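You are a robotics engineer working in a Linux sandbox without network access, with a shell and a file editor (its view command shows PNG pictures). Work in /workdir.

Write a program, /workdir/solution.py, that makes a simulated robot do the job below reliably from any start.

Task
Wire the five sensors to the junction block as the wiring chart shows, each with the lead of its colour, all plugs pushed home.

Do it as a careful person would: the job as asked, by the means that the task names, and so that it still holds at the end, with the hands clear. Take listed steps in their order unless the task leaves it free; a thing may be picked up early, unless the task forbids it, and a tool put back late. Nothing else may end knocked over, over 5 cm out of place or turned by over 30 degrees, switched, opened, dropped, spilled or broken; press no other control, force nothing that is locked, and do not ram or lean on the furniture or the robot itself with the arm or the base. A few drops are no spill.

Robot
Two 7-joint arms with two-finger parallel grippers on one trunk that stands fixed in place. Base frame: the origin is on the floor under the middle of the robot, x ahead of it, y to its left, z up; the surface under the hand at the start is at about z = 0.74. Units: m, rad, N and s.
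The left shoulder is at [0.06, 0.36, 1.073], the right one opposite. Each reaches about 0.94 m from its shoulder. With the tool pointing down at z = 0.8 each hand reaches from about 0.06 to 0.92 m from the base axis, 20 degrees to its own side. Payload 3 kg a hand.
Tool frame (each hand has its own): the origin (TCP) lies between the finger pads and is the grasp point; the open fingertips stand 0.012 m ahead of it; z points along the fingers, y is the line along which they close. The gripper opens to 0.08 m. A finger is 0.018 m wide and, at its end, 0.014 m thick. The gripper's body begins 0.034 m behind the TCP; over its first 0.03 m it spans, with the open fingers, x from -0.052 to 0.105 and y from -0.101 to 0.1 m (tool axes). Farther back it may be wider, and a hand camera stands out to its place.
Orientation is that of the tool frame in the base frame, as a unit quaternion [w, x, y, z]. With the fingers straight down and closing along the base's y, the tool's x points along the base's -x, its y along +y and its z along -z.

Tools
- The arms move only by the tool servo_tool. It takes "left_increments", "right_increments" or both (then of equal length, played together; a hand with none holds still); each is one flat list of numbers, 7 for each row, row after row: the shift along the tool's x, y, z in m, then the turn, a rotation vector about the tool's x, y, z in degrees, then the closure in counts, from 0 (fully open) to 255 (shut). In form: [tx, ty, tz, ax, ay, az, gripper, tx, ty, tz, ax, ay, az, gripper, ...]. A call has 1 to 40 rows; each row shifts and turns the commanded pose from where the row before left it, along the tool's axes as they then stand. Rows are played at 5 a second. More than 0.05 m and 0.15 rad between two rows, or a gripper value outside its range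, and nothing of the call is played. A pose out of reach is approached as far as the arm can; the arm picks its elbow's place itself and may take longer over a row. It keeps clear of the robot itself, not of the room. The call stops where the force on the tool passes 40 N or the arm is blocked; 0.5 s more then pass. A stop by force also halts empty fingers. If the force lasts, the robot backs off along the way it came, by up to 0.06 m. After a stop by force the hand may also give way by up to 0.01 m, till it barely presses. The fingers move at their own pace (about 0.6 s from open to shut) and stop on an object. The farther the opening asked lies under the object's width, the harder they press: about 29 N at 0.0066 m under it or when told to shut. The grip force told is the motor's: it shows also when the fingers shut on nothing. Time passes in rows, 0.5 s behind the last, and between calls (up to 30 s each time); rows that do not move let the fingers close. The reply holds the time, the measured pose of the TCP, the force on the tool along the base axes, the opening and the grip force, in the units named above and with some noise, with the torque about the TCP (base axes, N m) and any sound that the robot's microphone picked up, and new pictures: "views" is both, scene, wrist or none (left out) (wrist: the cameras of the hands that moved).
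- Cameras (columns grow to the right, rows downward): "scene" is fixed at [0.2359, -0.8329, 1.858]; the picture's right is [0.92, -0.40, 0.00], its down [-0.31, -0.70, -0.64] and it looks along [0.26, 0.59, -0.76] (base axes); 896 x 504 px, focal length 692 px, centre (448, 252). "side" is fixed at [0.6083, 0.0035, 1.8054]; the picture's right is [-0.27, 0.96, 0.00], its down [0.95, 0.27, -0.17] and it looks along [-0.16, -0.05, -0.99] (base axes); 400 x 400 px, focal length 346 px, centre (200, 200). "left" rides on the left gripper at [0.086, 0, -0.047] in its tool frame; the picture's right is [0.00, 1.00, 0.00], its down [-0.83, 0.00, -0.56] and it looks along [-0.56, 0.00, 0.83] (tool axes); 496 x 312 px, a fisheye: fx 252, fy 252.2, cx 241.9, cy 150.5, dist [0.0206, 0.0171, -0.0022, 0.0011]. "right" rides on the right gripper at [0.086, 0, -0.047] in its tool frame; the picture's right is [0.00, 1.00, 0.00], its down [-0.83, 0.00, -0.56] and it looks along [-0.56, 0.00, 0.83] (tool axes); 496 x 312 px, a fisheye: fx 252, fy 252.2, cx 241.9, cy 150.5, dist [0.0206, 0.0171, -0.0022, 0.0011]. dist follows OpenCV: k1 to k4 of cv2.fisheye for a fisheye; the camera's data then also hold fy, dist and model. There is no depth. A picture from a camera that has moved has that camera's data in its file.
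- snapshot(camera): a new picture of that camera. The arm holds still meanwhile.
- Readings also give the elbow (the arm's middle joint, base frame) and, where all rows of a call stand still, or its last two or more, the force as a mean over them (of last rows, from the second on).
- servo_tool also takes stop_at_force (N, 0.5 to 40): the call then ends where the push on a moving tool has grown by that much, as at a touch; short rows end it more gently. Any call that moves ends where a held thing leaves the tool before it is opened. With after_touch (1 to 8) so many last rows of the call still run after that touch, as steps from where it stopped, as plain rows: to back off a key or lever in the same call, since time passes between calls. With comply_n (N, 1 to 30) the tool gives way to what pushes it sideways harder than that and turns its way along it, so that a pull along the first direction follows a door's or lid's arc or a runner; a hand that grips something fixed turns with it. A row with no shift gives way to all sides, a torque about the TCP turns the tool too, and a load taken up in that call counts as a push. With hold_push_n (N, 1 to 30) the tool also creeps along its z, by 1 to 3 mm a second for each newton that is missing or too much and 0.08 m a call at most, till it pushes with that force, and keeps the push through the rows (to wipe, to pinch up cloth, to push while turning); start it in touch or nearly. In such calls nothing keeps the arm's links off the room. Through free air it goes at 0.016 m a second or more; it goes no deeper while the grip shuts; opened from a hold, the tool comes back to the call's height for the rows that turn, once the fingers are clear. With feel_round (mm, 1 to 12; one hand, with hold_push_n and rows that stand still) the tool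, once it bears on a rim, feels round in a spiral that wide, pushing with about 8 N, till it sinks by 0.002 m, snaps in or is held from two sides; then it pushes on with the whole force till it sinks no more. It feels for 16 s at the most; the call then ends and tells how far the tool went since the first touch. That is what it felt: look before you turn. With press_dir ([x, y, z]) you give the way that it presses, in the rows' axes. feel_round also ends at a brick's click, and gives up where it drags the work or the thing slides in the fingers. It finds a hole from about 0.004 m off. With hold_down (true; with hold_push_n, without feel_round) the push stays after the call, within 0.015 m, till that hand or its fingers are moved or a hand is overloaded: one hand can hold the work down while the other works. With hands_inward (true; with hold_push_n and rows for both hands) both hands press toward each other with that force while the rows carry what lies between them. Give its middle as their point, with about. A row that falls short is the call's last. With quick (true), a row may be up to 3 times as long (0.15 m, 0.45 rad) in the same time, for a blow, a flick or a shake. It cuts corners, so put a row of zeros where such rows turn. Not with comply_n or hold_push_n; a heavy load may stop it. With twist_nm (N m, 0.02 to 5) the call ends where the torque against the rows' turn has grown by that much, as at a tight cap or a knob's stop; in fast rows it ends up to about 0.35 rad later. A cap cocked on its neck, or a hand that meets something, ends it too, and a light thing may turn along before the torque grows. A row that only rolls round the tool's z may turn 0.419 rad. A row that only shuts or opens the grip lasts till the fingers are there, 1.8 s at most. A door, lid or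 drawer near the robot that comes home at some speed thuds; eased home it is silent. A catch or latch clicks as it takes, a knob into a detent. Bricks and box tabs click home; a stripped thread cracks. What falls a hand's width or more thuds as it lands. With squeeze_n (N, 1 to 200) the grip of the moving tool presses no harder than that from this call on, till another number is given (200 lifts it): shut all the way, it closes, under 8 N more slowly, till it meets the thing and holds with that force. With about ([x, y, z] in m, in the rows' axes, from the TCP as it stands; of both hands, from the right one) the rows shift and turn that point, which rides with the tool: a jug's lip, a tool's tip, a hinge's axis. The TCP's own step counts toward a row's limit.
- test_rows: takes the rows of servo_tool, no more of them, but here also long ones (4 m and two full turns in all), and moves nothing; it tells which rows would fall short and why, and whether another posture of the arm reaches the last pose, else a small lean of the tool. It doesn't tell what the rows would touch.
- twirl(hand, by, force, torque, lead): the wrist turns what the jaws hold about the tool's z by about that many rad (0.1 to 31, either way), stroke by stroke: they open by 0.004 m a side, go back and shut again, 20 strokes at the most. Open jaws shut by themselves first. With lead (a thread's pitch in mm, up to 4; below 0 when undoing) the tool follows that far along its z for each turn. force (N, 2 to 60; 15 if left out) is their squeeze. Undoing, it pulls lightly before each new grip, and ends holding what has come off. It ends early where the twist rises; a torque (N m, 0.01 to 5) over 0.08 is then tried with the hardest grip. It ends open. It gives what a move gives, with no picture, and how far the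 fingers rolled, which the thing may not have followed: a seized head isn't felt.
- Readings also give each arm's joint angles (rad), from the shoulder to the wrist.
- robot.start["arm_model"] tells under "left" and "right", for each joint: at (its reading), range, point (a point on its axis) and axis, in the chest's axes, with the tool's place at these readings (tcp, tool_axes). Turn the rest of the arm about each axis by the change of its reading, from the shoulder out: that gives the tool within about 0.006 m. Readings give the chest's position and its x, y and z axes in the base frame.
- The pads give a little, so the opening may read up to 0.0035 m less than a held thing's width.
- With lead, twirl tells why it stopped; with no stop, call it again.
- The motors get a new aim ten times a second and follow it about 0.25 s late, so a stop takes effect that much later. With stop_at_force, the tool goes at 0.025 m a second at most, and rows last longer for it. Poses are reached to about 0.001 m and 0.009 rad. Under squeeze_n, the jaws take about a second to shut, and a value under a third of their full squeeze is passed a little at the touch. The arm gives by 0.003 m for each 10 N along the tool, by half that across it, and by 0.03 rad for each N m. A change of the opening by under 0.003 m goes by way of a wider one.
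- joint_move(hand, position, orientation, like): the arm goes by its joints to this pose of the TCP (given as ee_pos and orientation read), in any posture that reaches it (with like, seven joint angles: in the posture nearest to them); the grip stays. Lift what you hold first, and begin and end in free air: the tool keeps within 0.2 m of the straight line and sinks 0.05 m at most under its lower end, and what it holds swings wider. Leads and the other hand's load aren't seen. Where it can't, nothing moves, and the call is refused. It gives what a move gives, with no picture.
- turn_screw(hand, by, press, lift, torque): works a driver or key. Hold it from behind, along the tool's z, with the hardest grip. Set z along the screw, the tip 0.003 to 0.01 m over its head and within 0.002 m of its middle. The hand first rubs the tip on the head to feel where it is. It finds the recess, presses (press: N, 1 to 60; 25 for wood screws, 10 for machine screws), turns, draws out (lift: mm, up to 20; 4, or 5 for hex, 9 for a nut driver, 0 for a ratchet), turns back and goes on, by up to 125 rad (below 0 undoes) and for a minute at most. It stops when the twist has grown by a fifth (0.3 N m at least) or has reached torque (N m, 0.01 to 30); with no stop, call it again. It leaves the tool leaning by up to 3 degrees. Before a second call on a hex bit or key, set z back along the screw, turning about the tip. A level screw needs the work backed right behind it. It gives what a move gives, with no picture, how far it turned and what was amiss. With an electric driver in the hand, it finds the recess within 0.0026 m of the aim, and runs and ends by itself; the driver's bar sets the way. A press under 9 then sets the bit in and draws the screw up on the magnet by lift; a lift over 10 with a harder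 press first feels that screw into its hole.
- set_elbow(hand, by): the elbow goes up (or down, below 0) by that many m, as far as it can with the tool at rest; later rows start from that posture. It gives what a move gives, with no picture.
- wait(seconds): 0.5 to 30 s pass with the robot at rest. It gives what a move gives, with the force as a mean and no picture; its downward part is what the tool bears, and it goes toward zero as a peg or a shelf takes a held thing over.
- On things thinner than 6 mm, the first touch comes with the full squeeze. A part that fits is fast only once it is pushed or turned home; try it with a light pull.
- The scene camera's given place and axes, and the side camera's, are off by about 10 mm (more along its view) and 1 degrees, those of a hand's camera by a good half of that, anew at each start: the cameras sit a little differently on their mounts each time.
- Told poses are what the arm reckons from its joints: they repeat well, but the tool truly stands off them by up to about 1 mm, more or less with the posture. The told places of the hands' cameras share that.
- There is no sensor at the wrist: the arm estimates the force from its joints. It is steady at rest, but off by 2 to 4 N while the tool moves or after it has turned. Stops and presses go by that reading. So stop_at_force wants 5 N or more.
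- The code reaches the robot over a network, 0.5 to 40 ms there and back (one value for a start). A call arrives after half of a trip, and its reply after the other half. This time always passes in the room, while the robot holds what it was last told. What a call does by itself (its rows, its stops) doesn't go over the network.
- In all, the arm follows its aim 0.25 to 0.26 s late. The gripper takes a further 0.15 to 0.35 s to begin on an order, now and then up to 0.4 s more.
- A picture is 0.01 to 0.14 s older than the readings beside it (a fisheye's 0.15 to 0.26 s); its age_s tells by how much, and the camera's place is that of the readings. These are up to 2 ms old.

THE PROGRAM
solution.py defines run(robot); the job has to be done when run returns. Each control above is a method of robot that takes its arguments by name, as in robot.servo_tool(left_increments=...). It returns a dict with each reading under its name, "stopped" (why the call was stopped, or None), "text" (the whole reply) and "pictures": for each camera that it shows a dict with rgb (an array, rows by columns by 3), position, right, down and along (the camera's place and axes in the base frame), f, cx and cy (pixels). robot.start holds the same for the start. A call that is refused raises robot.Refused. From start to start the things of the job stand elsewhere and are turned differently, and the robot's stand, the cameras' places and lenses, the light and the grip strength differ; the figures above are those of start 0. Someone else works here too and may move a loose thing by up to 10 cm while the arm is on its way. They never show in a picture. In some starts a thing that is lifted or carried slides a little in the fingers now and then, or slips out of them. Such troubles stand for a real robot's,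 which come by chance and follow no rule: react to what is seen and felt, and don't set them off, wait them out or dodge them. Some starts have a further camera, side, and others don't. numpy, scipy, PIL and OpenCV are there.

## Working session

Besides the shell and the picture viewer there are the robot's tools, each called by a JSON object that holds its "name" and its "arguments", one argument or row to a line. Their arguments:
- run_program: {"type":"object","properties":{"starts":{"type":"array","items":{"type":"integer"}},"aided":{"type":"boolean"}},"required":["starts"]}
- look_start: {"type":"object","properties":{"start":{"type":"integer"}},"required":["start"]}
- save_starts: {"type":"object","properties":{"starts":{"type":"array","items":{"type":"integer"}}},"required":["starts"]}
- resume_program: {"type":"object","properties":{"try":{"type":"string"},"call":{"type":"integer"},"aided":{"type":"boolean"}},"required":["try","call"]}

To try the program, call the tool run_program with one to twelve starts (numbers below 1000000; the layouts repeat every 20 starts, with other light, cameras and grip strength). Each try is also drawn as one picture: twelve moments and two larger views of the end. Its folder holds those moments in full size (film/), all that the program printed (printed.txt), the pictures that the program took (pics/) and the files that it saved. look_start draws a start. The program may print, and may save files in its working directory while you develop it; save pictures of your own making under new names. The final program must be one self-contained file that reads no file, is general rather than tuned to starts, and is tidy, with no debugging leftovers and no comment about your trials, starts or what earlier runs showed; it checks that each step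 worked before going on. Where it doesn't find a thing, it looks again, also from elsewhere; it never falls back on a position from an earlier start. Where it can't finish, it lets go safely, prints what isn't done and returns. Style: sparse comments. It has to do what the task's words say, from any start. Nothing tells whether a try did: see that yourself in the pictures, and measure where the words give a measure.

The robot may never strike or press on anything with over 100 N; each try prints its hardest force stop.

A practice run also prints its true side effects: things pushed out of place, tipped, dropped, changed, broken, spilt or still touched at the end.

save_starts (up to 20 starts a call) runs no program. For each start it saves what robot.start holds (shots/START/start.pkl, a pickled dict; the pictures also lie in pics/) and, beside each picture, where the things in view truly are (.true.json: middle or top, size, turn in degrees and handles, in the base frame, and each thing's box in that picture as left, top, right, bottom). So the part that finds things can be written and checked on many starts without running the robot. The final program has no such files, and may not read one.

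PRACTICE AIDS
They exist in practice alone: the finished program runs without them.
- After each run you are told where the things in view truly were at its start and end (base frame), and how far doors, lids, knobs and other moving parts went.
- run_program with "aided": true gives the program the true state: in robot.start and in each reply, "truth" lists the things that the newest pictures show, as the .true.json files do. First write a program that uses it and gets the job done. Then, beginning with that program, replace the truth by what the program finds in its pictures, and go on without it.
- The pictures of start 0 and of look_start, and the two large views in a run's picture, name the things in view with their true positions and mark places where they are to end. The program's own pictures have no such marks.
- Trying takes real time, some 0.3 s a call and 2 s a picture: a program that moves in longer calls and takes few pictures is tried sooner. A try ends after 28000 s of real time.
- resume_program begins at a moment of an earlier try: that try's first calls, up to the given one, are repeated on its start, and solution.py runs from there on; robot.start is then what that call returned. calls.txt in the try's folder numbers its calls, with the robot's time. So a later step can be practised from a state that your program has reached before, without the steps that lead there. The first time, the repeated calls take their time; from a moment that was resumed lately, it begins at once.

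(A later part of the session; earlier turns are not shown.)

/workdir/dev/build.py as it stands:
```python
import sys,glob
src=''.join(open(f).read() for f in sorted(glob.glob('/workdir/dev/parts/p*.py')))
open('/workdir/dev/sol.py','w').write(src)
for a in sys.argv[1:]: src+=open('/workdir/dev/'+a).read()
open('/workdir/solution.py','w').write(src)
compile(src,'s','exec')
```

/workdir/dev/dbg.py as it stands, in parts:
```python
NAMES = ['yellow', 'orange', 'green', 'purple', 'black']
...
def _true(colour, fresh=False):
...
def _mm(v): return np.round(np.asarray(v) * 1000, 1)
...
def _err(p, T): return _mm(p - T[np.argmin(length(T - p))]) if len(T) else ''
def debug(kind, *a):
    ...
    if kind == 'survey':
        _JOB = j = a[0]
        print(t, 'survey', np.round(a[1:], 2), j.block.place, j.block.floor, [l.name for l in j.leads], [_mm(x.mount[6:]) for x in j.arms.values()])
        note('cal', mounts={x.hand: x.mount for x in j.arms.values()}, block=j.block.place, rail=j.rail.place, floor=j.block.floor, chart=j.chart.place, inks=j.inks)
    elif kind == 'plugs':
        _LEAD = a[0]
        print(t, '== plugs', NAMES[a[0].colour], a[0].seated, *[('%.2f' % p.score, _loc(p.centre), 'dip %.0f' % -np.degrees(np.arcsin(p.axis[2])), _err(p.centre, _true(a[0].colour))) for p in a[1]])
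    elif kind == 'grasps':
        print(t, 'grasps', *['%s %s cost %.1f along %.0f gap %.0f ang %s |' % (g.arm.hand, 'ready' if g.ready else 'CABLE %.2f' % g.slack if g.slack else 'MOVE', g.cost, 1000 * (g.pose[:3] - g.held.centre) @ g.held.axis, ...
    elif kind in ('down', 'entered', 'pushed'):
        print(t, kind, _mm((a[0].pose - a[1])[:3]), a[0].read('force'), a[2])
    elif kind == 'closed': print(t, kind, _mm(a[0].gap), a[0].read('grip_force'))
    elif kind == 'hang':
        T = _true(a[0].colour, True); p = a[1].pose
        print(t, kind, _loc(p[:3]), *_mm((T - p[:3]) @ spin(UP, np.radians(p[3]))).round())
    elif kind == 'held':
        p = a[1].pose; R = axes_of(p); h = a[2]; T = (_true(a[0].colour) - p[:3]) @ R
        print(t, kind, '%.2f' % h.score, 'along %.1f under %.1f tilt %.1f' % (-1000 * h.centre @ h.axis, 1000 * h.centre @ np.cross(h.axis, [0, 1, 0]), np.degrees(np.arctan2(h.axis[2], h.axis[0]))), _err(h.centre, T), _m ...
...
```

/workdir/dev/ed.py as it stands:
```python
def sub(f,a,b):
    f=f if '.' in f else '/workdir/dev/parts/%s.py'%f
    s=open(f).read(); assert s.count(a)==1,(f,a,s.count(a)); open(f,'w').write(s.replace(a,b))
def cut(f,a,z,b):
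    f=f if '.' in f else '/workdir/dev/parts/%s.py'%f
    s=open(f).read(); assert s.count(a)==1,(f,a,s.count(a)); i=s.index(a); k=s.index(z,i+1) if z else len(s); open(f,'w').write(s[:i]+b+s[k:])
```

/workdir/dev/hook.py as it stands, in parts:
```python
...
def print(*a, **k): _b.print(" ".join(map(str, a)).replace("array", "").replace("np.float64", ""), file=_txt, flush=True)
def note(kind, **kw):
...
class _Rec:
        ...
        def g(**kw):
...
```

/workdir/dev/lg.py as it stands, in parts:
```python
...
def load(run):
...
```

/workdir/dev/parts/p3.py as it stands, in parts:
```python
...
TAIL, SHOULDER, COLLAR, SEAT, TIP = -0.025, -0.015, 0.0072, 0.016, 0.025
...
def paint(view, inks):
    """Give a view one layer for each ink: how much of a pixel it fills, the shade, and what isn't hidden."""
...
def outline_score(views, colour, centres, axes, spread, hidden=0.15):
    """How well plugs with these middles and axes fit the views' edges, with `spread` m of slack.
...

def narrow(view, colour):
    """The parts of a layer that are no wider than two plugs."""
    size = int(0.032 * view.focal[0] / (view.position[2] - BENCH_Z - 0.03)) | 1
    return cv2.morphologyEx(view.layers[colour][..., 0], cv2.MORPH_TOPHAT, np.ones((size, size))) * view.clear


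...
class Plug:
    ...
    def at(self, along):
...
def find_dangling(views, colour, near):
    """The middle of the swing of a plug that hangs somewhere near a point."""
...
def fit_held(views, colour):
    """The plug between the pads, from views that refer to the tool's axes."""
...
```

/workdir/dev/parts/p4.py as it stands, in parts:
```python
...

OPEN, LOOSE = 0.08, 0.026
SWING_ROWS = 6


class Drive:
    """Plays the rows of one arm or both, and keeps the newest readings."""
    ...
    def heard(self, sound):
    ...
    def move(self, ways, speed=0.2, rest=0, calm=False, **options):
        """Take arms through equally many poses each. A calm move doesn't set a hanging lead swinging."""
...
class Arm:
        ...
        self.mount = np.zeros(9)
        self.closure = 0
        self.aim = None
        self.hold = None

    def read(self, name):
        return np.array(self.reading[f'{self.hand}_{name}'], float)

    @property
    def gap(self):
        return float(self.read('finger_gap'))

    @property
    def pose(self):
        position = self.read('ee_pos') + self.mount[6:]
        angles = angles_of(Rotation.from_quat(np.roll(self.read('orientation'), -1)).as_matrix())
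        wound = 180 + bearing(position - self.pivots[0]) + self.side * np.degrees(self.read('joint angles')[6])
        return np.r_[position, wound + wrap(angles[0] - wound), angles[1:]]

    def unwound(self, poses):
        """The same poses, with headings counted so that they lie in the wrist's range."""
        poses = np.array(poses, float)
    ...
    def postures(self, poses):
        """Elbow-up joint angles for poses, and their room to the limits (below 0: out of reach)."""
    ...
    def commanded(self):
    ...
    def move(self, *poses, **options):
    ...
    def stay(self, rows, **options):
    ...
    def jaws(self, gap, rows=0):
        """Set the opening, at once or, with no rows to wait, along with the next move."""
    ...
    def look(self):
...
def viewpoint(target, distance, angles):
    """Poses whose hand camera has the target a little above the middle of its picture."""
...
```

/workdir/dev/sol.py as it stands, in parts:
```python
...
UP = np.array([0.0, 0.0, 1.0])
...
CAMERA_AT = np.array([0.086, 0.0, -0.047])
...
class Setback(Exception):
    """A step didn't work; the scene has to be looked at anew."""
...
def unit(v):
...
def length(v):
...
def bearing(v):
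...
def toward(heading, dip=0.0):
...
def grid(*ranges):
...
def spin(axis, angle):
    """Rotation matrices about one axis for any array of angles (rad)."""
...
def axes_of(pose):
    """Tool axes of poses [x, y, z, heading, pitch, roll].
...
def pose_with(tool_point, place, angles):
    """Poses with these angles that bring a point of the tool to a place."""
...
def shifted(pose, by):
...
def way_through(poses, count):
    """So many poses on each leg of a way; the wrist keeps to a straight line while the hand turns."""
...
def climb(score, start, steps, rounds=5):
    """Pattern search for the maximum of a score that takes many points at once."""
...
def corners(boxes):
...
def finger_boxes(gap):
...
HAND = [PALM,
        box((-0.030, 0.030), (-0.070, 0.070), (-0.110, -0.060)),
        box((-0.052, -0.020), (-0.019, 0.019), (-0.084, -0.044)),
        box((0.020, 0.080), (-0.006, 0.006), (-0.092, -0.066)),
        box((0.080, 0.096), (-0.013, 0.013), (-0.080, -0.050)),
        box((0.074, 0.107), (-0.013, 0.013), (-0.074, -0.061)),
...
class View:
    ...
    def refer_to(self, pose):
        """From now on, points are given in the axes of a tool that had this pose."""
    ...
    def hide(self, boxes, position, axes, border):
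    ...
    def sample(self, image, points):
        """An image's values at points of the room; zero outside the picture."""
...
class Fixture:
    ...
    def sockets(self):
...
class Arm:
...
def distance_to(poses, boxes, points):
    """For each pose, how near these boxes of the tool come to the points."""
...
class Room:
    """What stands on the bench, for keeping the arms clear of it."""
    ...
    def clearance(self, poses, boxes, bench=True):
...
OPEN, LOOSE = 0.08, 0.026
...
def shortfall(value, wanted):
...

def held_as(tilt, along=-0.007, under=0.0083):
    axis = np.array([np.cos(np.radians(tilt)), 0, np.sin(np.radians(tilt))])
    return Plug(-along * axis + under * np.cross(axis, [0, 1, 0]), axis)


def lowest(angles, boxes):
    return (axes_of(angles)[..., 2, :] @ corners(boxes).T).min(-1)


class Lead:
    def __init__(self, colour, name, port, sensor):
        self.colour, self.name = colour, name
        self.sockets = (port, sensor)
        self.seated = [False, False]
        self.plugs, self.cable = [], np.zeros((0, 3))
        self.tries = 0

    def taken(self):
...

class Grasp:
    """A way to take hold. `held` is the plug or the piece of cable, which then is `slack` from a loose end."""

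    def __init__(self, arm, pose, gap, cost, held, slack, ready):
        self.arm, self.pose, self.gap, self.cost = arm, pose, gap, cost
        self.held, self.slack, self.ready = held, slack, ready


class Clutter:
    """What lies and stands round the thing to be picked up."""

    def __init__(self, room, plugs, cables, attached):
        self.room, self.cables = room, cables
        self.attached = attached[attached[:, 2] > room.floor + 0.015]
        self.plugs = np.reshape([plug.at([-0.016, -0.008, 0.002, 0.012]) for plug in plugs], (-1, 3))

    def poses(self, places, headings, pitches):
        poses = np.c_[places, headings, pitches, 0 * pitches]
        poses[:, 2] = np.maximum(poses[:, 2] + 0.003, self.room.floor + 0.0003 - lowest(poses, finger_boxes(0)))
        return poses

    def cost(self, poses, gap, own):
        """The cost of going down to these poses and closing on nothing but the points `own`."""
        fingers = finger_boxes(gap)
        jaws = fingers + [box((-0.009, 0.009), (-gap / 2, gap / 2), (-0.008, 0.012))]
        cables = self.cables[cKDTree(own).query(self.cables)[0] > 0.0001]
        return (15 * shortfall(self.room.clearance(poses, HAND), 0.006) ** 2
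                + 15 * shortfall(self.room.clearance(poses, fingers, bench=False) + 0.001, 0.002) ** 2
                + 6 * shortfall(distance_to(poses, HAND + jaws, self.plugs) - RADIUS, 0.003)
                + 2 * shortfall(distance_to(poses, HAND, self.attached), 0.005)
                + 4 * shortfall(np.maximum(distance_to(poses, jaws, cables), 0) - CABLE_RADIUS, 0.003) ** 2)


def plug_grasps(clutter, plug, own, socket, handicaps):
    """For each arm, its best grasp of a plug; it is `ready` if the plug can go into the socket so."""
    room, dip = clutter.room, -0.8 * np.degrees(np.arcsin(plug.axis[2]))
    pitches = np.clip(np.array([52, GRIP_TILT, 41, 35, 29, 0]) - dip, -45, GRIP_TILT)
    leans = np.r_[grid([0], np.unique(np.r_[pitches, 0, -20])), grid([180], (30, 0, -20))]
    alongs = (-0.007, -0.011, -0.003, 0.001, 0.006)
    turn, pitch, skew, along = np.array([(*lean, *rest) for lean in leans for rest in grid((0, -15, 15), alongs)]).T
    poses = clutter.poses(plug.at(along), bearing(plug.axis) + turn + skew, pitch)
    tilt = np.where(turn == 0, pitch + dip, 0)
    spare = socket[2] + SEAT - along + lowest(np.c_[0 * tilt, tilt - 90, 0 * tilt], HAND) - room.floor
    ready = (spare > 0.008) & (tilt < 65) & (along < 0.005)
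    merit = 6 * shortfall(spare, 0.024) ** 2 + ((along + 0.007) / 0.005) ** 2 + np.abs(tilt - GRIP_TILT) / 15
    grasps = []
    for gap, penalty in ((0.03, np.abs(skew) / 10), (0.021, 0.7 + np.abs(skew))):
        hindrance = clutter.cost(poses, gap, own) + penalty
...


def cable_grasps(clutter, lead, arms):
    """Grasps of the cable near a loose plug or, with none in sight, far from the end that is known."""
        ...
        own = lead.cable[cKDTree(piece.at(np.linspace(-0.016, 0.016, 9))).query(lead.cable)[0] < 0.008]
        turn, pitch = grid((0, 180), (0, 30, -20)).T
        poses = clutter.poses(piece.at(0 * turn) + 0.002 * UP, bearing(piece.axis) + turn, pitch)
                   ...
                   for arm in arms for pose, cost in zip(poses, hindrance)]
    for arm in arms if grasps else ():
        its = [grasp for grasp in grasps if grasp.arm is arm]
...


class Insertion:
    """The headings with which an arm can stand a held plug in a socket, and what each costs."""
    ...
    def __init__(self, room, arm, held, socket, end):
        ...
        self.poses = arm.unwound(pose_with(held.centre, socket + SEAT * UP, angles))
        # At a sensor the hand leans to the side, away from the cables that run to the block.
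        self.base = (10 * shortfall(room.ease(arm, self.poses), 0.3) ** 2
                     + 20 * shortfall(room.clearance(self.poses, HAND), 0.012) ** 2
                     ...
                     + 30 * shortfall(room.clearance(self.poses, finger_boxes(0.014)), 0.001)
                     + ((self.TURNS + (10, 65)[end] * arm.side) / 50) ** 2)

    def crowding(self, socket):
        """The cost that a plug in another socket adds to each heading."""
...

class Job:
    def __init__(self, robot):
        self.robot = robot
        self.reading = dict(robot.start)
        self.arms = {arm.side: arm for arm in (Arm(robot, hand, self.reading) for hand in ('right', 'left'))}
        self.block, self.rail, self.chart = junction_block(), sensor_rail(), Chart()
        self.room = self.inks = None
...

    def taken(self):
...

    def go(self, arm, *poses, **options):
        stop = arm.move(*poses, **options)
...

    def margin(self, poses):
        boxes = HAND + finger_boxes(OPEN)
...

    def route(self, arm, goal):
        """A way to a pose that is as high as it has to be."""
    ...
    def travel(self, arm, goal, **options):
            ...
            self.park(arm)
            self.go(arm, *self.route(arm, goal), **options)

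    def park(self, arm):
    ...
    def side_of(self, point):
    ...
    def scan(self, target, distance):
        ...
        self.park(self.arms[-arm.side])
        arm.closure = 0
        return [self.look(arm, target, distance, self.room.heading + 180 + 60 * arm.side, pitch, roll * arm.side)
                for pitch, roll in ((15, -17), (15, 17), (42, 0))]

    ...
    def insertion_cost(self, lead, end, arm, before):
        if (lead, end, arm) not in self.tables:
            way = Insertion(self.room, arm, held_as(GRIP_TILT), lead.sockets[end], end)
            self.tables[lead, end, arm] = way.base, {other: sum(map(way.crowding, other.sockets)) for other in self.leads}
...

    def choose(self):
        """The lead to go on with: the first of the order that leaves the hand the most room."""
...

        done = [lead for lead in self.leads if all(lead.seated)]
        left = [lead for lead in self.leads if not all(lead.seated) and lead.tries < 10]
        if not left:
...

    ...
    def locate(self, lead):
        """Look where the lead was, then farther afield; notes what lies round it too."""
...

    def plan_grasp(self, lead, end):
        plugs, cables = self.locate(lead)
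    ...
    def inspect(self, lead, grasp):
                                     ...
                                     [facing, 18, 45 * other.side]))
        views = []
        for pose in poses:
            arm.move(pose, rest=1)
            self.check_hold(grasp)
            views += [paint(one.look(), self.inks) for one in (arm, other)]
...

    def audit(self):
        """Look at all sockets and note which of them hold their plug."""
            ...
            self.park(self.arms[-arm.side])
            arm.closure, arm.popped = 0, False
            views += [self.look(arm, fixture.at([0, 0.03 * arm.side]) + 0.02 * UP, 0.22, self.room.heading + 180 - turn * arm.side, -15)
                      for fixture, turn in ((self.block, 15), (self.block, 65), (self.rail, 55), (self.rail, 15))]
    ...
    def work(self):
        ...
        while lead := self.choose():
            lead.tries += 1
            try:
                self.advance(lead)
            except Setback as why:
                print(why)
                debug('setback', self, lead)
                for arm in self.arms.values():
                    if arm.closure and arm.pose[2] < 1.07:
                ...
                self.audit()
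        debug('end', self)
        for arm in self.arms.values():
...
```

```bash
cd /workdir/dev; cat > e.py <<'EOF'
from ed import *
sub('p6','''OPEN, LOOSE = 0.08, 0.026
GRIP_TILT = 47.0
DETOUR, HOPELESS = 8.0, 40.0
''','''GRIP_TILT = 44.0
DETOUR, HOPELESS = 4.0, 40.0
''')
sub('p6','''def held_as(tilt, along=-0.007, under=0.0083):
    axis = np.array([np.cos(np.radians(tilt)), 0, np.sin(np.radians(tilt))])
    return Plug(-along * axis + under * np.cross(axis, [0, 1, 0]), axis)
''','''def well_held():
    """A plug as it should lie between the pads, in tool axes."""
    axis = toward(0, -GRIP_TILT)
    return Plug(0.008 * axis + 0.007 * np.cross(axis, [0, 1, 0]), axis)
''')
cut('p6','class Grasp:','class Clutter','''class Hold:
    """A hand has a plug, or the cable `slack` from it. It is `ready` if the plug can go into a socket so."""

    def __init__(self, ready=True, slack=0.0):
        self.ready, self.slack = ready, slack


class Grasp:
    """A way to take a plug or a piece of cable off the bench."""

    def __init__(self, arm, pose, gap, cost, piece, hold):
        self.arm, self.pose, self.gap, self.cost = arm, arm.unwound(pose), gap, cost
        self.piece, self.hold = piece, hold


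''')
sub('p6','self.room.floor + 0.0003 - lowest','self.room.floor + 0.0008 - lowest')
cut('p6','def plug_grasps','def cable_grasps','''def plug_grasps(clutter, plug, own, arms):
    """For each arm, its best grasps of a plug; the camera is always on the side of the tip."""
    dip = -0.8 * np.degrees(np.arcsin(plug.axis[2]))
    pitches = np.clip([GRIP_TILT - dip, 20, 0, -20, -35], -45, GRIP_TILT)
    alongs = (-0.007, -0.011, -0.003, 0.001, 0.006)
    pitch, skew, along = grid(pitches, (0, -15, 15, -30, 30), alongs).T
    poses = clutter.poses(plug.at(along), bearing(plug.axis) + skew, pitch)
    ready = (np.abs(pitch + dip - GRIP_TILT) < 4) & (np.abs(skew) < 20) & (along < 0)
    merit = np.where(ready, 300 * np.abs(along + 0.007), DETOUR + 100 * np.abs(along + 0.003) + np.abs(pitch) / 30)
    grasps = []
    for gap, penalty in ((0.03, np.abs(skew) / 10), (0.021, 0.7 + np.abs(skew))):
        hindrance = (clutter.cost(poses, gap, own) + penalty) * (1 + ready)
        for arm in arms:
            ease = clutter.room.ease(arm, arm.unwound(poses[::len(alongs)])).repeat(len(alongs))
            cost = hindrance + 12 * shortfall(ease, 0.2) ** 2 + merit
            grasps += [Grasp(arm, poses[i], gap, cost[i], plug, Hold(ready[i])) for i in np.argsort(cost)[:20]]
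    return grasps


''')
cut('p6','        turn, pitch = grid((0, 180), (0, 30, -20)).T','    for arm in arms if grasps','''        skew, pitch = grid((0, -20, 20), (0, 25, -25)).T
        poses = clutter.poses(piece.at(0 * skew) + 0.002 * UP, bearing(piece.axis) + skew, pitch)
        hindrance = (clutter.cost(poses, 0.018, own) + 60 * penalty[i] + 8 * piece.axis[2] ** 2
                     + np.abs(pitch) / 30 + np.abs(skew) / 10)
        grasps += [Grasp(arm, pose, 0.018, DETOUR + 1 + cost, piece, Hold(False, slack[i] - TAIL))
                   for arm in arms for pose, cost in zip(poses, hindrance)]
''')
sub('p6','''        # At a sensor the hand leans to the side, away from the cables that run to the block.
''','''        # At a sensor the hand leans to its own side, away from the other hand and from the cables.
''')
sub('p6','''+ ((self.TURNS + (10, 65)[end] * arm.side) / 50) ** 2)''','''+ ((self.TURNS + (10, 65)[end] * arm.side) / (50, 30)[end]) ** 2)''')
EOF
python3 e.py; cat > e.py <<'EOF'
from ed import *
cut('p7','        self.robot = robot\n','        self.block, self.rail','''        self.drive = Drive(robot)
        self.arms = {arm.side: arm for arm in (Arm(self.drive, hand) for hand in ('right', 'left'))}
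''')
cut('p7','    def go(self, arm','    def margin','''    def go(self, ways, **options):
        stop = self.drive.move(ways, **options)
        self.check_holds()
        if stop:
            raise Setback(f'a move ended early: {stop}')

    def holders(self):
        return [arm for arm in self.arms.values() if arm.hold]

    def check_holds(self):
        lost = [arm for arm in self.holders() if arm.gap < 0.0008]
        slid = [arm for arm in self.holders() if arm.hold.ready and not arm.has_plug]
        for arm in slid:
            arm.hold = Hold(False)
        for arm in lost:
            arm.hold = None
            arm.jaws(LOOSE, 2)
        if lost or slid:
            raise Setback('the lead has slipped')

''')
sub('p7','self.go(arm, *self.route(arm, goal), **options)','self.go({arm: self.route(arm, goal)}, **options)')
sub('p7','''        arm.closure = 0
        return [self.look''','''        arm.jaws(OPEN)
        return [self.look''')
sub('p7','held_as(GRIP_TILT)','well_held()')
cut('p7','    def choose(self):','        done = [lead','''    def wiring_cost(self, lead, arm, before):
        """The cost of a lead if this arm serves its sensor and the other one its port."""
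        return (self.insertion_cost(lead, SENSOR, arm, before)
                + self.insertion_cost(lead, PORT, self.arms[-arm.side], before))

    def choose(self):
        """The lead to go on with: the first of the order that leaves the hands the most room."""
        def total(order):
            return sum(min(self.wiring_cost(lead, arm, done + list(order[:i])) for arm in self.arms.values())
                       for i, lead in enumerate(order))

''')
cut('p7','    def plan_grasp','    def audit','''    def plan_grasp(self, lead):
        plugs, cables = self.locate(lead)
        plugs += [Plug(socket + SEAT * UP, -UP) for socket in self.taken()]
        arms = self.arms.values()
        grasps = cable_grasps(Clutter(self.room, plugs, cables, lead.cable), lead, arms)
        for plug in lead.plugs:
            own = np.r_[lead.cable[cKDTree(plug.at(np.linspace(-0.04, TIP, 30))).query(lead.cable)[0] < 0.011],
                        cables[cKDTree(plug.at(np.linspace(0.012, TIP, 8))).query(cables)[0] < 0.008], [plug.centre]]
            clutter = Clutter(self.room, [other for other in plugs if other is not plug], cables, lead.cable)
            grasps += plug_grasps(clutter, plug, own, arms)
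        for grasp in grasps:
            grasp.cost += 2 * (grasp.arm.side != self.side_of(grasp.pose[:3]))
            grasp.cost += sum(5 * shortfall(length((grasp.pose - pose) / ([0.04] * 3 + [60] * 3)), 1) for pose in lead.tried)
        grasps.sort(key=lambda grasp: grasp.cost)
        debug('grasps', grasps[:1] + [g for g in grasps if g.hold.ready][:1])
        if not grasps or grasps[0].cost > HOPELESS:
            raise Setback(f'lead {lead.name} is out of sight or out of reach')
        return grasps[0]

    def follow(self, lead, grasp):
        """Look from just above the grasp, and move it along if the lead has shifted a little."""
        view, piece, pose = paint(grasp.arm.look(), self.inks), grasp.piece, grasp.pose

        def moved(x):
            return piece.centre + x * [1, 1, 0], spin(UP, np.radians(x[..., 2])) @ piece.axis

        def score(x, spread=0.001):
            if grasp.hold.slack:
                return cable_score(view, lead.colour, *moved(x)) - 30 * length(x[:, :2]) - np.abs(x[:, 2]) / 100
            return outline_score([view], lead.colour, *moved(x), spread) / piece.score - 5 * length(x[:, :2])

        changes = grid(*[np.arange(-0.014, 0.015, 0.002)] * 2, np.arange(-24, 25, 6))
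        change, value = climb(score, changes[np.argmax(score(changes, 0.002))], (0.001, 0.001, 2), 3)
        debug('recheck', change, '%.2f' % value)
        place = moved(change)[0] + spin(UP, np.radians(change[2])) @ (pose[:3] - piece.centre)
        grasp.pose = np.r_[place, pose[3] + change[2], pose[4:]]
        before, after = self.room.clearance(np.array([pose, grasp.pose]), HAND + finger_boxes(grasp.gap), bench=False)
        if value < 0.6 or after < min(before - 0.002, 0.002):
            raise Setback(f'lead {lead.name} has moved')

    def pick(self, lead, grasp):
        arm = grasp.arm
        lead.tried.append(grasp.pose)
        self.park(self.arms[-arm.side])
        arm.jaws(grasp.gap)
        self.travel(arm, shifted(grasp.pose, 0.04 * UP), rest=1)
        self.follow(lead, grasp)
        pose = grasp.pose
        self.go({arm: [shifted(pose, 0.018 * UP)]})
        stop = arm.move(pose, speed=0.015, stop_at_force=7)
        debug('down', arm, pose, stop)
        if not stop or arm.pose[2] < pose[2] + 0.003:
            arm.jaws(0, 3)
            debug('closed', arm)
            if 0.0008 < arm.gap < 0.006 if grasp.hold.slack else arm.has_plug:
                arm.hold = grasp.hold
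                return self.go({arm: [shifted(pose, 0.04 * UP)]}, speed=0.08)
            arm.jaws(grasp.gap, 2)
        arm.move(shifted(pose, 0.06 * UP), speed=0.08)
        raise Setback(f'the hand got no hold of lead {lead.name}')

    # handing a lead from one hand to the other

    def aloft(self, arm, aside, height, pitch):
        """A pose in the free air over the block, with the back of the hand toward the other arm."""
        x, y, _ = self.block.at([0.02, 0])
        return arm.unwound([np.clip(x, 0.52, 0.64), y / 2 + aside * arm.side, self.room.floor + height,
                            180 - 55 * arm.side, pitch, 0])

    def perch(self, arm):
        """The pose from which an arm lets the lead hang, and about where the far plug then is."""
        pose = self.aloft(arm, 0.2, 0.55, -15)
        drop = 0.3 if arm.hold.ready else min(0.345, 0.365 - arm.hold.slack)
        return pose, pose[:3] - 0.06 * toward(pose[3]) - drop * UP

    def hoist(self, arm):
        """Lift the lead as straight up as the arm can, and carry it to the perch."""
        start, (perch, _) = arm.commanded(), self.perch(arm)
        if length(start - perch) < 0.01:
            return
        self.park(self.arms[-arm.side])
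        low = shifted(start, max(self.room.floor + 0.15 - start[2], 0) * UP)
        tops = way_through([low, perch], 6)
        tops[:, 2] = np.maximum(tops[:, 2], self.room.floor + 0.46)
        ease = [self.room.ease(arm, way_through([low, top, perch], 5)).min() for top in tops]
        self.go({arm: [low, tops[np.argmax(np.minimum(ease, 0.15))], perch]}, speed=0.1, calm=True)

    def sight(self, lead, arm, near):
        """Find the hanging plug, in pairs of pictures half a swing apart."""
        for distance, pitch, turns in ((0.27, -22, (25, 85)), (0.3, -8, (95, 35)), (0.24, -35, (45, 105))):
            views = []
            for turn in turns:
                self.travel(arm, viewpoint(near, distance, [180 - turn * arm.side, pitch, 0]), rest=1)
                views.append(arm.look())
                time.sleep(0.5)
                views.append(arm.look())
            self.check_holds()
            plug = find_dangling([paint(view, self.inks) for view in views], lead.colour, near)
            debug('dangling', lead, plug, near)
            if plug.score > 0.3:
                return plug
        return None

    def catch(self, lead, holder):
        """Take the hanging plug with the free hand, whose back steadies the cable first."""
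        arm = self.arms[-holder.side]
        self.hoist(holder)
        arm.jaws(0.06)
        plug = self.sight(lead, arm, self.perch(holder)[1])
        if not plug:
            self.put_down(lead)
            raise Setback(f'no plug of lead {lead.name} hangs from the hand')
        angles = self.aloft(arm, 0, 0, GRIP_TILT - 90)[3:]
        pose = pose_with(well_held().centre, plug.centre - 0.008 * toward(angles[0]), angles)
        near, clear = (shifted(pose, distance * toward(angles[0])) for distance in (0.03, 0.07))
        self.go({arm: [clear, near]}, speed=0.12)
        self.go({arm: [pose]}, speed=0.015, rest=6)
        debug('catching', lead, arm)
        arm.jaws(0, 4)
        if not arm.has_plug:
            arm.jaws(0.06, 2)
            self.go({arm: [clear]}, speed=0.05)
            raise Setback(f'the hand has missed the hanging plug of lead {lead.name}')
        arm.hold = Hold()

    def abreast(self):
        """Ways for both hands to one height, with the lead slack between them."""
        apart = np.clip(0.3 - max(arm.hold.slack for arm in self.holders()), 0.15, 0.22)
        return {arm: [self.aloft(arm, apart / 2, 0.36, -35)] for arm in self.holders()}

    def hand_over(self, arm):
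        """Take this arm's end down to where it would hang from the other hand, and let go of it."""
        holder, ways = self.arms[-arm.side], self.abreast()
        perch, near = self.perch(holder)
        pose = self.aloft(arm, 0, 0, GRIP_TILT - 90)
        pose[:3] = near + (0.02 + arm.hold.slack) * UP + 0.015 * toward(pose[3])
        self.go({holder: ways[holder] + [perch], arm: ways[arm] + [pose]}, speed=0.12, rest=2)
        debug('releasing', arm, holder)
        arm.hold = None
        arm.jaws(LOOSE, 8)
        arm.jaws(0.06)
        self.go({arm: [shifted(pose, 0.07 * toward(pose[3]))]}, speed=0.05)

    def put_down(self, lead):
        """Lay whatever the hands hold on the bench beside the block."""
        if len(self.holders()) == 2:
            self.hand_over(min(self.holders(), key=lambda arm: arm.pose[2]))
        for arm in self.holders():
            self.park(self.arms[-arm.side])
            if lead.taken():
                spots = [lead.taken()[0] + [0, 0, 0.2], lead.taken()[0] + [-0.06, 0.25 * arm.side, 0.05]]
            else:
                self.hoist(arm)
                spots = [self.block.at([0.05, y * arm.side]) + z * UP for y, z in ((0.26, 0.33), (0.42, 0.07))]
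            way = arm.unwound([[*spot, 180 - 80 * arm.side, 15, 0] for spot in spots])
            self.go({arm: way}, speed=0.1, calm=True)
            arm.move(shifted(way[-1], (self.room.floor + 0.025 - way[-1, 2]) * UP), stop_at_force=6)
            self.let_go(arm)

    def let_go(self, arm):
        arm.hold = None
        arm.jaws(LOOSE, 2)
        arm.move(shifted(arm.commanded(), 0.08 * UP), speed=0.08)

    # plugging in

    def inspect(self, lead, arm, ways):
        """Show a held plug to both hands' cameras, going there by these ways; returns it in tool axes."""
        other, facing = self.arms[-arm.side], self.room.heading + 180
        spot = lead.sockets[SENSOR] - 0.15 * self.block.ahead + 0.2 * UP
        poses = arm.unwound([[*spot, facing + turn * arm.side, -10, roll * arm.side]
                             for turn, roll in ((-15, 32), (18, 24))])
        lookout = pose_with(CAMERA_AT, spot - 0.19 * toward(self.room.heading + 90 * arm.side, 38),
                            [facing, 18, 45 * other.side])
        self.go({arm: ways[arm] + [poses[0]], other: ways[other] + [other.unwound(lookout)]}, speed=0.12)
        views = []
        for pose in poses:
            self.go({arm: [pose]}, rest=1)
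            views += [paint(one.look(), self.inks) for one in (arm, other)]
            views[-1].hide(finger_boxes(arm.gap), arm.pose[:3], axes_of(arm.pose), 3)
            for view in views[-2:]:
                view.refer_to(arm.pose)
        held = fit_held(views, lead.colour)
        debug('held', lead, arm, held)
        return held

    def home_pose(self, arm, held, socket, end):
        way = Insertion(self.room, arm, held, socket, end)
        cost = way.base + sum(way.crowding(other) for other in self.taken() if other is not socket)
        debug('insertion', arm.hand, way.poses[np.argmin(cost), 3:5].round(), '%.1f' % cost.min())
        return way.poses[np.argmin(cost)], cost.min()

    def escort(self, arm, home, socket):
        """Where the other hand keeps the far end while this arm is at a socket."""
        other = self.arms[-arm.side]
        turn, radius, pitch = grid(np.arange(30, 101, 10), (0.17, 0.2), (-25, -5)).T
        heading = self.room.heading + 180 - turn * other.side
        poses = other.unwound(np.c_[socket + radius[:, None] * toward(heading) + 0.16 * UP, heading, pitch, 0 * pitch])
        hand = np.concatenate([corners(HAND) @ axes_of(pose).T + pose[:3] for pose in (home, drawn_back(home))])
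        cost = (10 * shortfall(distance_to(poses, HAND + finger_boxes(LOOSE), hand), 0.06) + np.abs(turn - 60) / 40
                + 5 * shortfall(self.room.ease(other, poses), 0.3) + 10 * shortfall(self.margin(poses), 0.04) + 10 * radius)
        return poses[np.argmin(cost)]

    def insert(self, lead, arm, end):
        other, socket = self.arms[-arm.side], lead.sockets[end]
        held = self.inspect(lead, arm, self.abreast() if other.hold else {
            one: [shifted(one.commanded(), max(self.room.floor + 0.24 - one.pose[2], 0) * UP)] for one in (arm, other)})
        home, cost = self.home_pose(arm, held, socket, end)
        arm.hold.ready = held.score > 0.3 and held.axis @ well_held().axis > 0.93 and cost < HOPELESS / 2
        if not arm.hold.ready:
            raise Setback(f'a plug of lead {lead.name} lies badly in the hand')
        ways = {arm: [drawn_back(home)]}
        if other.hold:
            ways[other] = [self.escort(arm, home, socket)]
        self.go(ways, speed=0.12)
        self.go({arm: [shifted(home, 0.03 * UP)]}, speed=0.1)
        stop = arm.move(shifted(home, 0.011 * UP), speed=0.025, stop_at_force=8)
        debug('hover', arm, home, socket, stop)
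        arm.stay(5, hold_push_n=18, feel_round=4, press_dir=held.axis.tolist())
        arm.aim = None
        debug('pushed', arm, home, stop)
        if not self.drive.heard('snap'):
            self.go({arm: [shifted(home, 0.03 * UP), drawn_back(home)]}, speed=0.08)
            raise Setback(f'a plug of lead {lead.name} did not go in')
        lead.seated[end], arm.hold = True, None
        arm.move(np.r_[home[:2], arm.pose[2], home[3:]], speed=0.03)
        self.leave(arm, home)

    def leave(self, arm, home):
        arm.jaws(LOOSE, 2)
        self.go({arm: [drawn_back(home, 0.05, 0.003), drawn_back(home)]}, speed=0.08)

    def unplug(self, lead):
        """Take the seated plug of a half-wired lead out again, so that the lead can hang."""
        end = lead.seated.index(True)
        free = [arm for arm in self.arms.values() if not arm.hold]
        (home, _), arm = min(((self.home_pose(arm, well_held(), lead.sockets[end], end), arm) for arm in free),
                             key=lambda way: way[0][1])
        other = self.arms[-arm.side]
        if other.hold:
            self.park(arm)
            pose = self.escort(arm, home, lead.sockets[end])
            self.go({other: [np.r_[other.pose[:2], pose[2], other.pose[3:]], pose]}, speed=0.12)
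        else:
            self.park(other)
        arm.jaws(LOOSE)
        self.travel(arm, drawn_back(home))
        self.go({arm: [drawn_back(home, 0.05, 0.003)]}, speed=0.08)
        if arm.move(home, stop_at_force=10):
            self.leave(arm, home)
            raise Setback(f'something is in the way at a plug of lead {lead.name}')
        arm.jaws(0, 3)
        lead.seated[end] = arm.gap > 0.008
        if not arm.has_plug:
            self.leave(arm, home)
            raise Setback(f'the hand got no hold of the seated plug of lead {lead.name}')
        popped = self.drive.popped
        arm.move(shifted(home, 0.03 * UP), speed=0.02)
        lead.seated[end], self.drive.popped = not arm.has_plug or arm.pose[2] < home[2] + 0.015, popped
        if lead.seated[end]:
            self.leave(arm, arm.pose)
            raise Setback(f'a plug of lead {lead.name} did not come out')
        arm.hold = Hold()
        self.go({arm: [drawn_back(home)]}, speed=0.08)

    def advance(self, lead):
        """Take the next step with a lead, by what the hands have of it."""
        holders = sorted(self.holders(), key=lambda arm: (arm.hold.ready, arm.pose[2]))
        wired = [other for other in self.leads if any(other.seated)]
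        if any(lead.seated) and holders and holders[0].hold.ready:
            self.insert(lead, holders[0], lead.seated.index(False))
        elif any(lead.seated):
            self.unplug(lead)
        elif not holders:
            self.pick(lead, self.plan_grasp(lead))
        elif len(holders) == 1:
            self.catch(lead, holders[0])
        elif not holders[0].hold.ready:
            self.hand_over(holders[0])
        else:
            self.insert(lead, min(holders, key=lambda arm: self.wiring_cost(lead, arm, wired)), SENSOR)

    def wire(self, lead):
        while not all(lead.seated) and lead.tries < TRIES:
            try:
                self.advance(lead)
            except Setback as why:
                print(why)
                debug('setback', self, lead)
                lead.tries += 1
        self.put_down(lead)

''')
sub('p7','''            arm.closure, arm.popped = 0, False
''','''            arm.jaws(OPEN)
''')
sub('p7','''        views = []
        for arm in self.arms.values():
            self.park(self.arms[-arm.side])
            arm.jaws(OPEN)''','''        views, self.drive.popped = [], False
        for arm in self.arms.values():
            self.park(self.arms[-arm.side])
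            arm.jaws(OPEN)''')
sub('p7','lead.tries < 10]','lead.tries < TRIES]')
cut('p7','''            lead.tries += 1
            try:
                self.advance(lead)
            except Setback as why:
                print(why)
                debug('setback', self, lead)
                for arm''',"        debug('end'",'''            self.wire(lead)
            if self.drive.popped or not self.choose():
                self.audit()
''')
sub('p7','class Job:','''
TRIES = 8


class Job:''')
sub('p6','GRIP_TILT = 44.0\n','PORT, SENSOR = 0, 1\nGRIP_TILT = 44.0\n')
sub('p6','        self.tries = 0\n','        self.tries, self.tried = 0, []\n')
sub('p6','def lowest(angles','''def drawn_back(pose, back=0.08, up=0.05):
    return shifted(pose, up * UP - back * axes_of(pose)[:, 2])


def lowest(angles''')
sub('p4','''    @property
    def pose(self):''','''    @property
    def has_plug(self):
        return 0.0105 < self.gap < 0.0145

    @property
    def pose(self):''')
sub('p3','def narrow(view','''def cable_score(view, colour, centres, axes):
    """How well short pieces of cable with these middles and axes fit a view."""
    middle = centres[:, None] + np.linspace(-0.008, 0.008, 5)[:, None] * axes[:, None]
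    aside = unit(np.cross(axes, centres - view.position))[:, None]
    fills = [view.sample(view.layers[colour], middle + offset * aside)[..., 0].mean(1)
             for offset in (-0.001, 0.001, -0.004, 0.004)]
    return np.array([0.8, 0.8, -0.4, -0.4]) @ fills


def narrow(view''')
# dev tools
sub('dbg.py',"""'ready' if g.ready else 'CABLE %.2f' % g.slack if g.slack else 'MOVE', g.cost, 1000 * (g.pose[:3] - g.held.centre) @ g.held.axis""","""'ready' if g.hold.ready else 'CABLE %.2f' % g.hold.slack if g.hold.slack else 'PLUG', g.cost, 1000 * (g.pose[:3] - g.piece.centre) @ g.piece.axis""")
sub('dbg.py','bearing(g.held.axis)','bearing(g.piece.axis)')
sub('dbg.py',"""    elif kind in ('down', 'entered', 'pushed'):""","""    elif kind == 'down' and not a[2]: pass
    elif kind == 'dangling':
        print(t, kind, '%.2f' % a[1].score, 'off', _mm(a[1].centre - a[2]).round(), 'err', _err(a[1].centre, _true(a[0].colour)))
        note('dangling', n=REC.n, colour=a[0].colour, near=a[2], centre=a[1].centre, score=a[1].score)
    elif kind == 'catching':
        if REC.truth:
            a[1].look(); p = a[1].pose; T = (_true(a[0].colour) - p[:3]) @ spin(UP, np.radians(p[3]))
            print(t, kind, *_mm(T[length(T) < 0.1]).round())
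    elif kind == 'releasing': print(t, kind, a[0].read('force').round(), a[1].read('force').round())
    elif kind in ('down', 'entered', 'pushed'):""")
EOF
python3 e.py; python3 build.py hook.py dbg.py; cat >> lay.py <<'EOF'
LAY=[(0.45,0,-0.08,9),(0.5,-0.1,-0.09,-9),(0.5,0.05,0.06,-11),(0.51,0.1,0.12,12),(0.56,-0.1,-0.05,10),(0.56,0.1,0,0),(0.61,0.05,-0.1,-15),(0.61,-0.1,0.1,15),(0.66,-0.1,0,0),(0.66,0.1,0,0)]
def synth(x,y,cy,cyaw):
    class R: start=pickle.load(open('/workdir/shots/0/start.pkl','rb'))
    sol.debug=lambda *a: None
    j=Job(R); j.block.place=np.array([x,y,0.]); j.rail.place=np.array([x+0.155,y,0.]); j.chart.place=np.array([x+0.24+0.0015*abs(cyaw),y+cy,cyaw])
    j.room=Room(j.block,j.rail,j.chart)
    j.leads=[Lead(i,NAMES[i],j.block.sockets()[p],j.rail.sockets()[i]) for i,p in enumerate((4,0,6,1,3))]
    return j
EOF
cat > t.py <<'EOF'
from lay import *
for L in LAY:
    j=synth(*L); out=[]
    while lead:=j.choose():
        wired=[l for l in j.leads if any(l.seated)]
        arm=min(j.arms.values(),key=lambda a:j.wiring_cost(lead,a,wired)); o=j.arms[-arm.side]
        h,c=j.home_pose(arm,well_held(),lead.sockets[1],1); e=j.escort(arm,h,lead.sockets[1]); lead.seated[1]=True
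        h0,c0=j.home_pose(o,well_held(),lead.sockets[0],0); lead.seated[0]=True
        out.append('%s %s%.0f:%.1f e%.0f %.0f:%.1f(%.1f %.1f)'%(lead.name[0],arm.hand[0].upper(),(180-h[3])*arm.side,c,(180-e[3])*o.side,(180-h0[3])*o.side,c0,*o.postures(h0)[0][0,4:6]))
    print(L,' | '.join(out))
EOF
python3 t.py
```

```text
(0.45, 0, -0.08, 9) p R75:0.1 e60 75:1.7(2.1 0.3) | b R65:0.0 e60 -20:0.4(-0.1 0.3) | g L110:2.8 e60 -30:0.6(0.1 0.3) | o L75:0.1 e60 -25:0.5(-0.0 0.4) | y L65:0.0 e60 -20:0.4(0.0 0.3)
(0.5, -0.1, -0.09, -9) p R65:0.0 e60 -20:0.4(-0.2 0.3) | b R65:0.0 e60 -10:0.2(-0.3 0.4) | g L110:2.3 e60 -45:1.2(0.2 0.3) | o L80:0.2 e60 -35:0.8(0.0 0.4) | y L75:0.1 e60 -30:0.8(0.0 0.3)
(0.5, 0.05, 0.06, -11) p R75:0.1 e60 75:1.7(1.8 0.4) | b R70:0.1 e60 -25:0.6(-0.1 0.3) | g L110:2.3 e60 -25:0.5(-0.0 0.3) | o L70:0.0 e60 -25:0.5(-0.1 0.5) | y L65:0.0 e60 -15:0.2(-0.2 0.3)
(0.51, 0.1, 0.12, 12) p R80:0.2 e60 75:1.7(1.7 0.5) | b R75:0.1 e60 -35:0.8(-0.0 0.4) | g L65:1.2 e60 -20:0.4(-0.1 0.3) | o L65:0.0 e60 -25:0.5(-0.2 0.7) | y L65:0.0 e60 -10:0.2(-0.3 0.4)
(0.56, -0.1, -0.05, 10) p R65:0.0 e60 -20:0.4(-0.3 0.3) | b R65:0.0 e60 -5:0.1(-0.5 0.3) | g L110:2.3 e60 -45:1.2(0.1 0.3) | o L75:0.1 e60 -30:0.8(-0.2 0.3) | y L75:0.1 e60 -35:0.8(-0.0 0.4)
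(0.56, 0.1, 0, 0) p R75:0.1 e60 75:1.7(1.5 0.4) | b R75:0.1 e60 -30:0.8(-0.2 0.3) | g L65:0.3 e60 -20:0.4(-0.2 0.3) | o L65:0.0 e60 -25:0.5(-0.3 0.7) | y L65:0.0 e60 -10:0.2(-0.4 0.4)
(0.61, 0.05, -0.1, -15) p L65:0.4 e60 -20:0.4(-0.4 0.4) | b R65:0.0 e60 -25:0.5(-0.3 0.3) | g L65:0.2 e60 -25:0.5(-0.2 0.3) | o L65:0.0 e60 -25:0.5(-0.4 0.6) | y L65:0.0 e60 -15:0.2(-0.4 0.3)
(0.61, -0.1, 0.1, 15) p R65:0.0 e60 -15:0.4(-0.5 0.3) | b R65:0.0 e60 0:0.1(-0.8 0.3) | g L65:0.6 e60 -45:1.2(-0.0 0.3) | o L70:0.0 e60 -30:0.6(-0.3 0.3) | y L70:0.0 e60 -30:0.8(-0.2 0.3)
(0.66, -0.1, 0, 0) p R65:0.0 e60 -15:0.2(-0.6 0.3) | b R65:0.0 e60 0:0.0(-0.8 0.3) | g L60:0.1 e60 -40:1.1(-0.2 0.3) | o L65:0.0 e60 -30:0.6(-0.4 0.3) | y L65:0.0 e60 -30:0.6(-0.3 0.3)
(0.66, 0.1, 0, 0) b L65:0.0 e60 -20:0.4(-0.5 0.3) | p L65:0.0 e60 -5:0.1(-0.8 0.3) | g L60:0.1 e60 -15:0.4(-0.5 0.3) | o L65:0.0 e60 -25:0.5(-0.6 0.9) | y L65:0.0 e60 -0:0.1(-0.8 0.3)
```

{"name": "run_program", "arguments": {
  "starts": [0],
  "aided": true
}}

```text
start 0: the program ran to its end; ended at 1108 s after 600 calls; force stops 0; side effects: none; picture: runs/015_start0/film.png
truly, at the start (base frame, m): yellow lead middle [0.555, -0.387, 0.743]; yellow plug middle [0.563, -0.273, 0.747], turned 161.0 degrees; yellow plug middle [0.609, -0.286, 0.747], turned -14.0 degrees; orange lead middle [0.451, 0.145, 0.743]; orange plug middle [0.38, 0.063, 0.747], turned 156.0 degrees; orange plug middle [0.422, 0.03, 0.747], turned 151.0 degrees; green lead middle [0.785, 0.236, 0.743]; green plug middle [0.719, 0.142, 0.747], turned 153.0 degrees; green plug middle [0.763, 0.123, 0.747], turned 143.0 degrees; purple lead middle [0.385, -0.298, 0.743]; purple plug middle [0.424, -0.191, 0.747], turned 145.0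 degrees; purple plug middle [0.465, -0.216, 0.747], turned -30.0 degrees; black lead middle [0.45, 0.242, 0.745]; black plug middle [0.386, 0.146, 0.747], turned 159.0 degrees; black plug middle [0.441, 0.127, 0.747], turned 172.0 degrees; wiring chart middle [0.848, -0.131, 0.873], turned -88.0 degrees
truly, at the end (base frame, m): yellow lead middle [0.573, 0.045, 0.897]; yellow plug middle [0.663, 0.069, 0.814], turned 171.0 degrees; yellow plug middle [0.482, 0.022, 0.787], turned -22.0 degrees; orange lead middle [0.589, -0.039, 0.832]; orange plug middle [0.662, 0.01, 0.813], turned -18.0 degrees; orange plug middle [0.532, 0.022, 0.787], turned -139.0 degrees; green lead middle [0.565, -0.079, 0.895]; green plug middle [0.483, -0.074, 0.788], turned -108.0 degrees; green plug middle [0.662, -0.05, 0.813], turned 67.0 degrees; purple lead middle [0.473, -0.406, 0.758]; purple plug middle [0.456, -0.292, 0.747], turned -47.0 degrees; purple plug middle [0.592, -0.428, 0.747], turned -147.0 degrees; black lead middle [0.634, -0.097, 0.84]; black plug middle [0.532, -0.122, 0.787], turned 148.0 degrees; black plug middle [0.662, -0.17, 0.813], turned -136.0 degrees
599 t=1104 seated 8 tries [0, 4, 1, 8, 3]
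```

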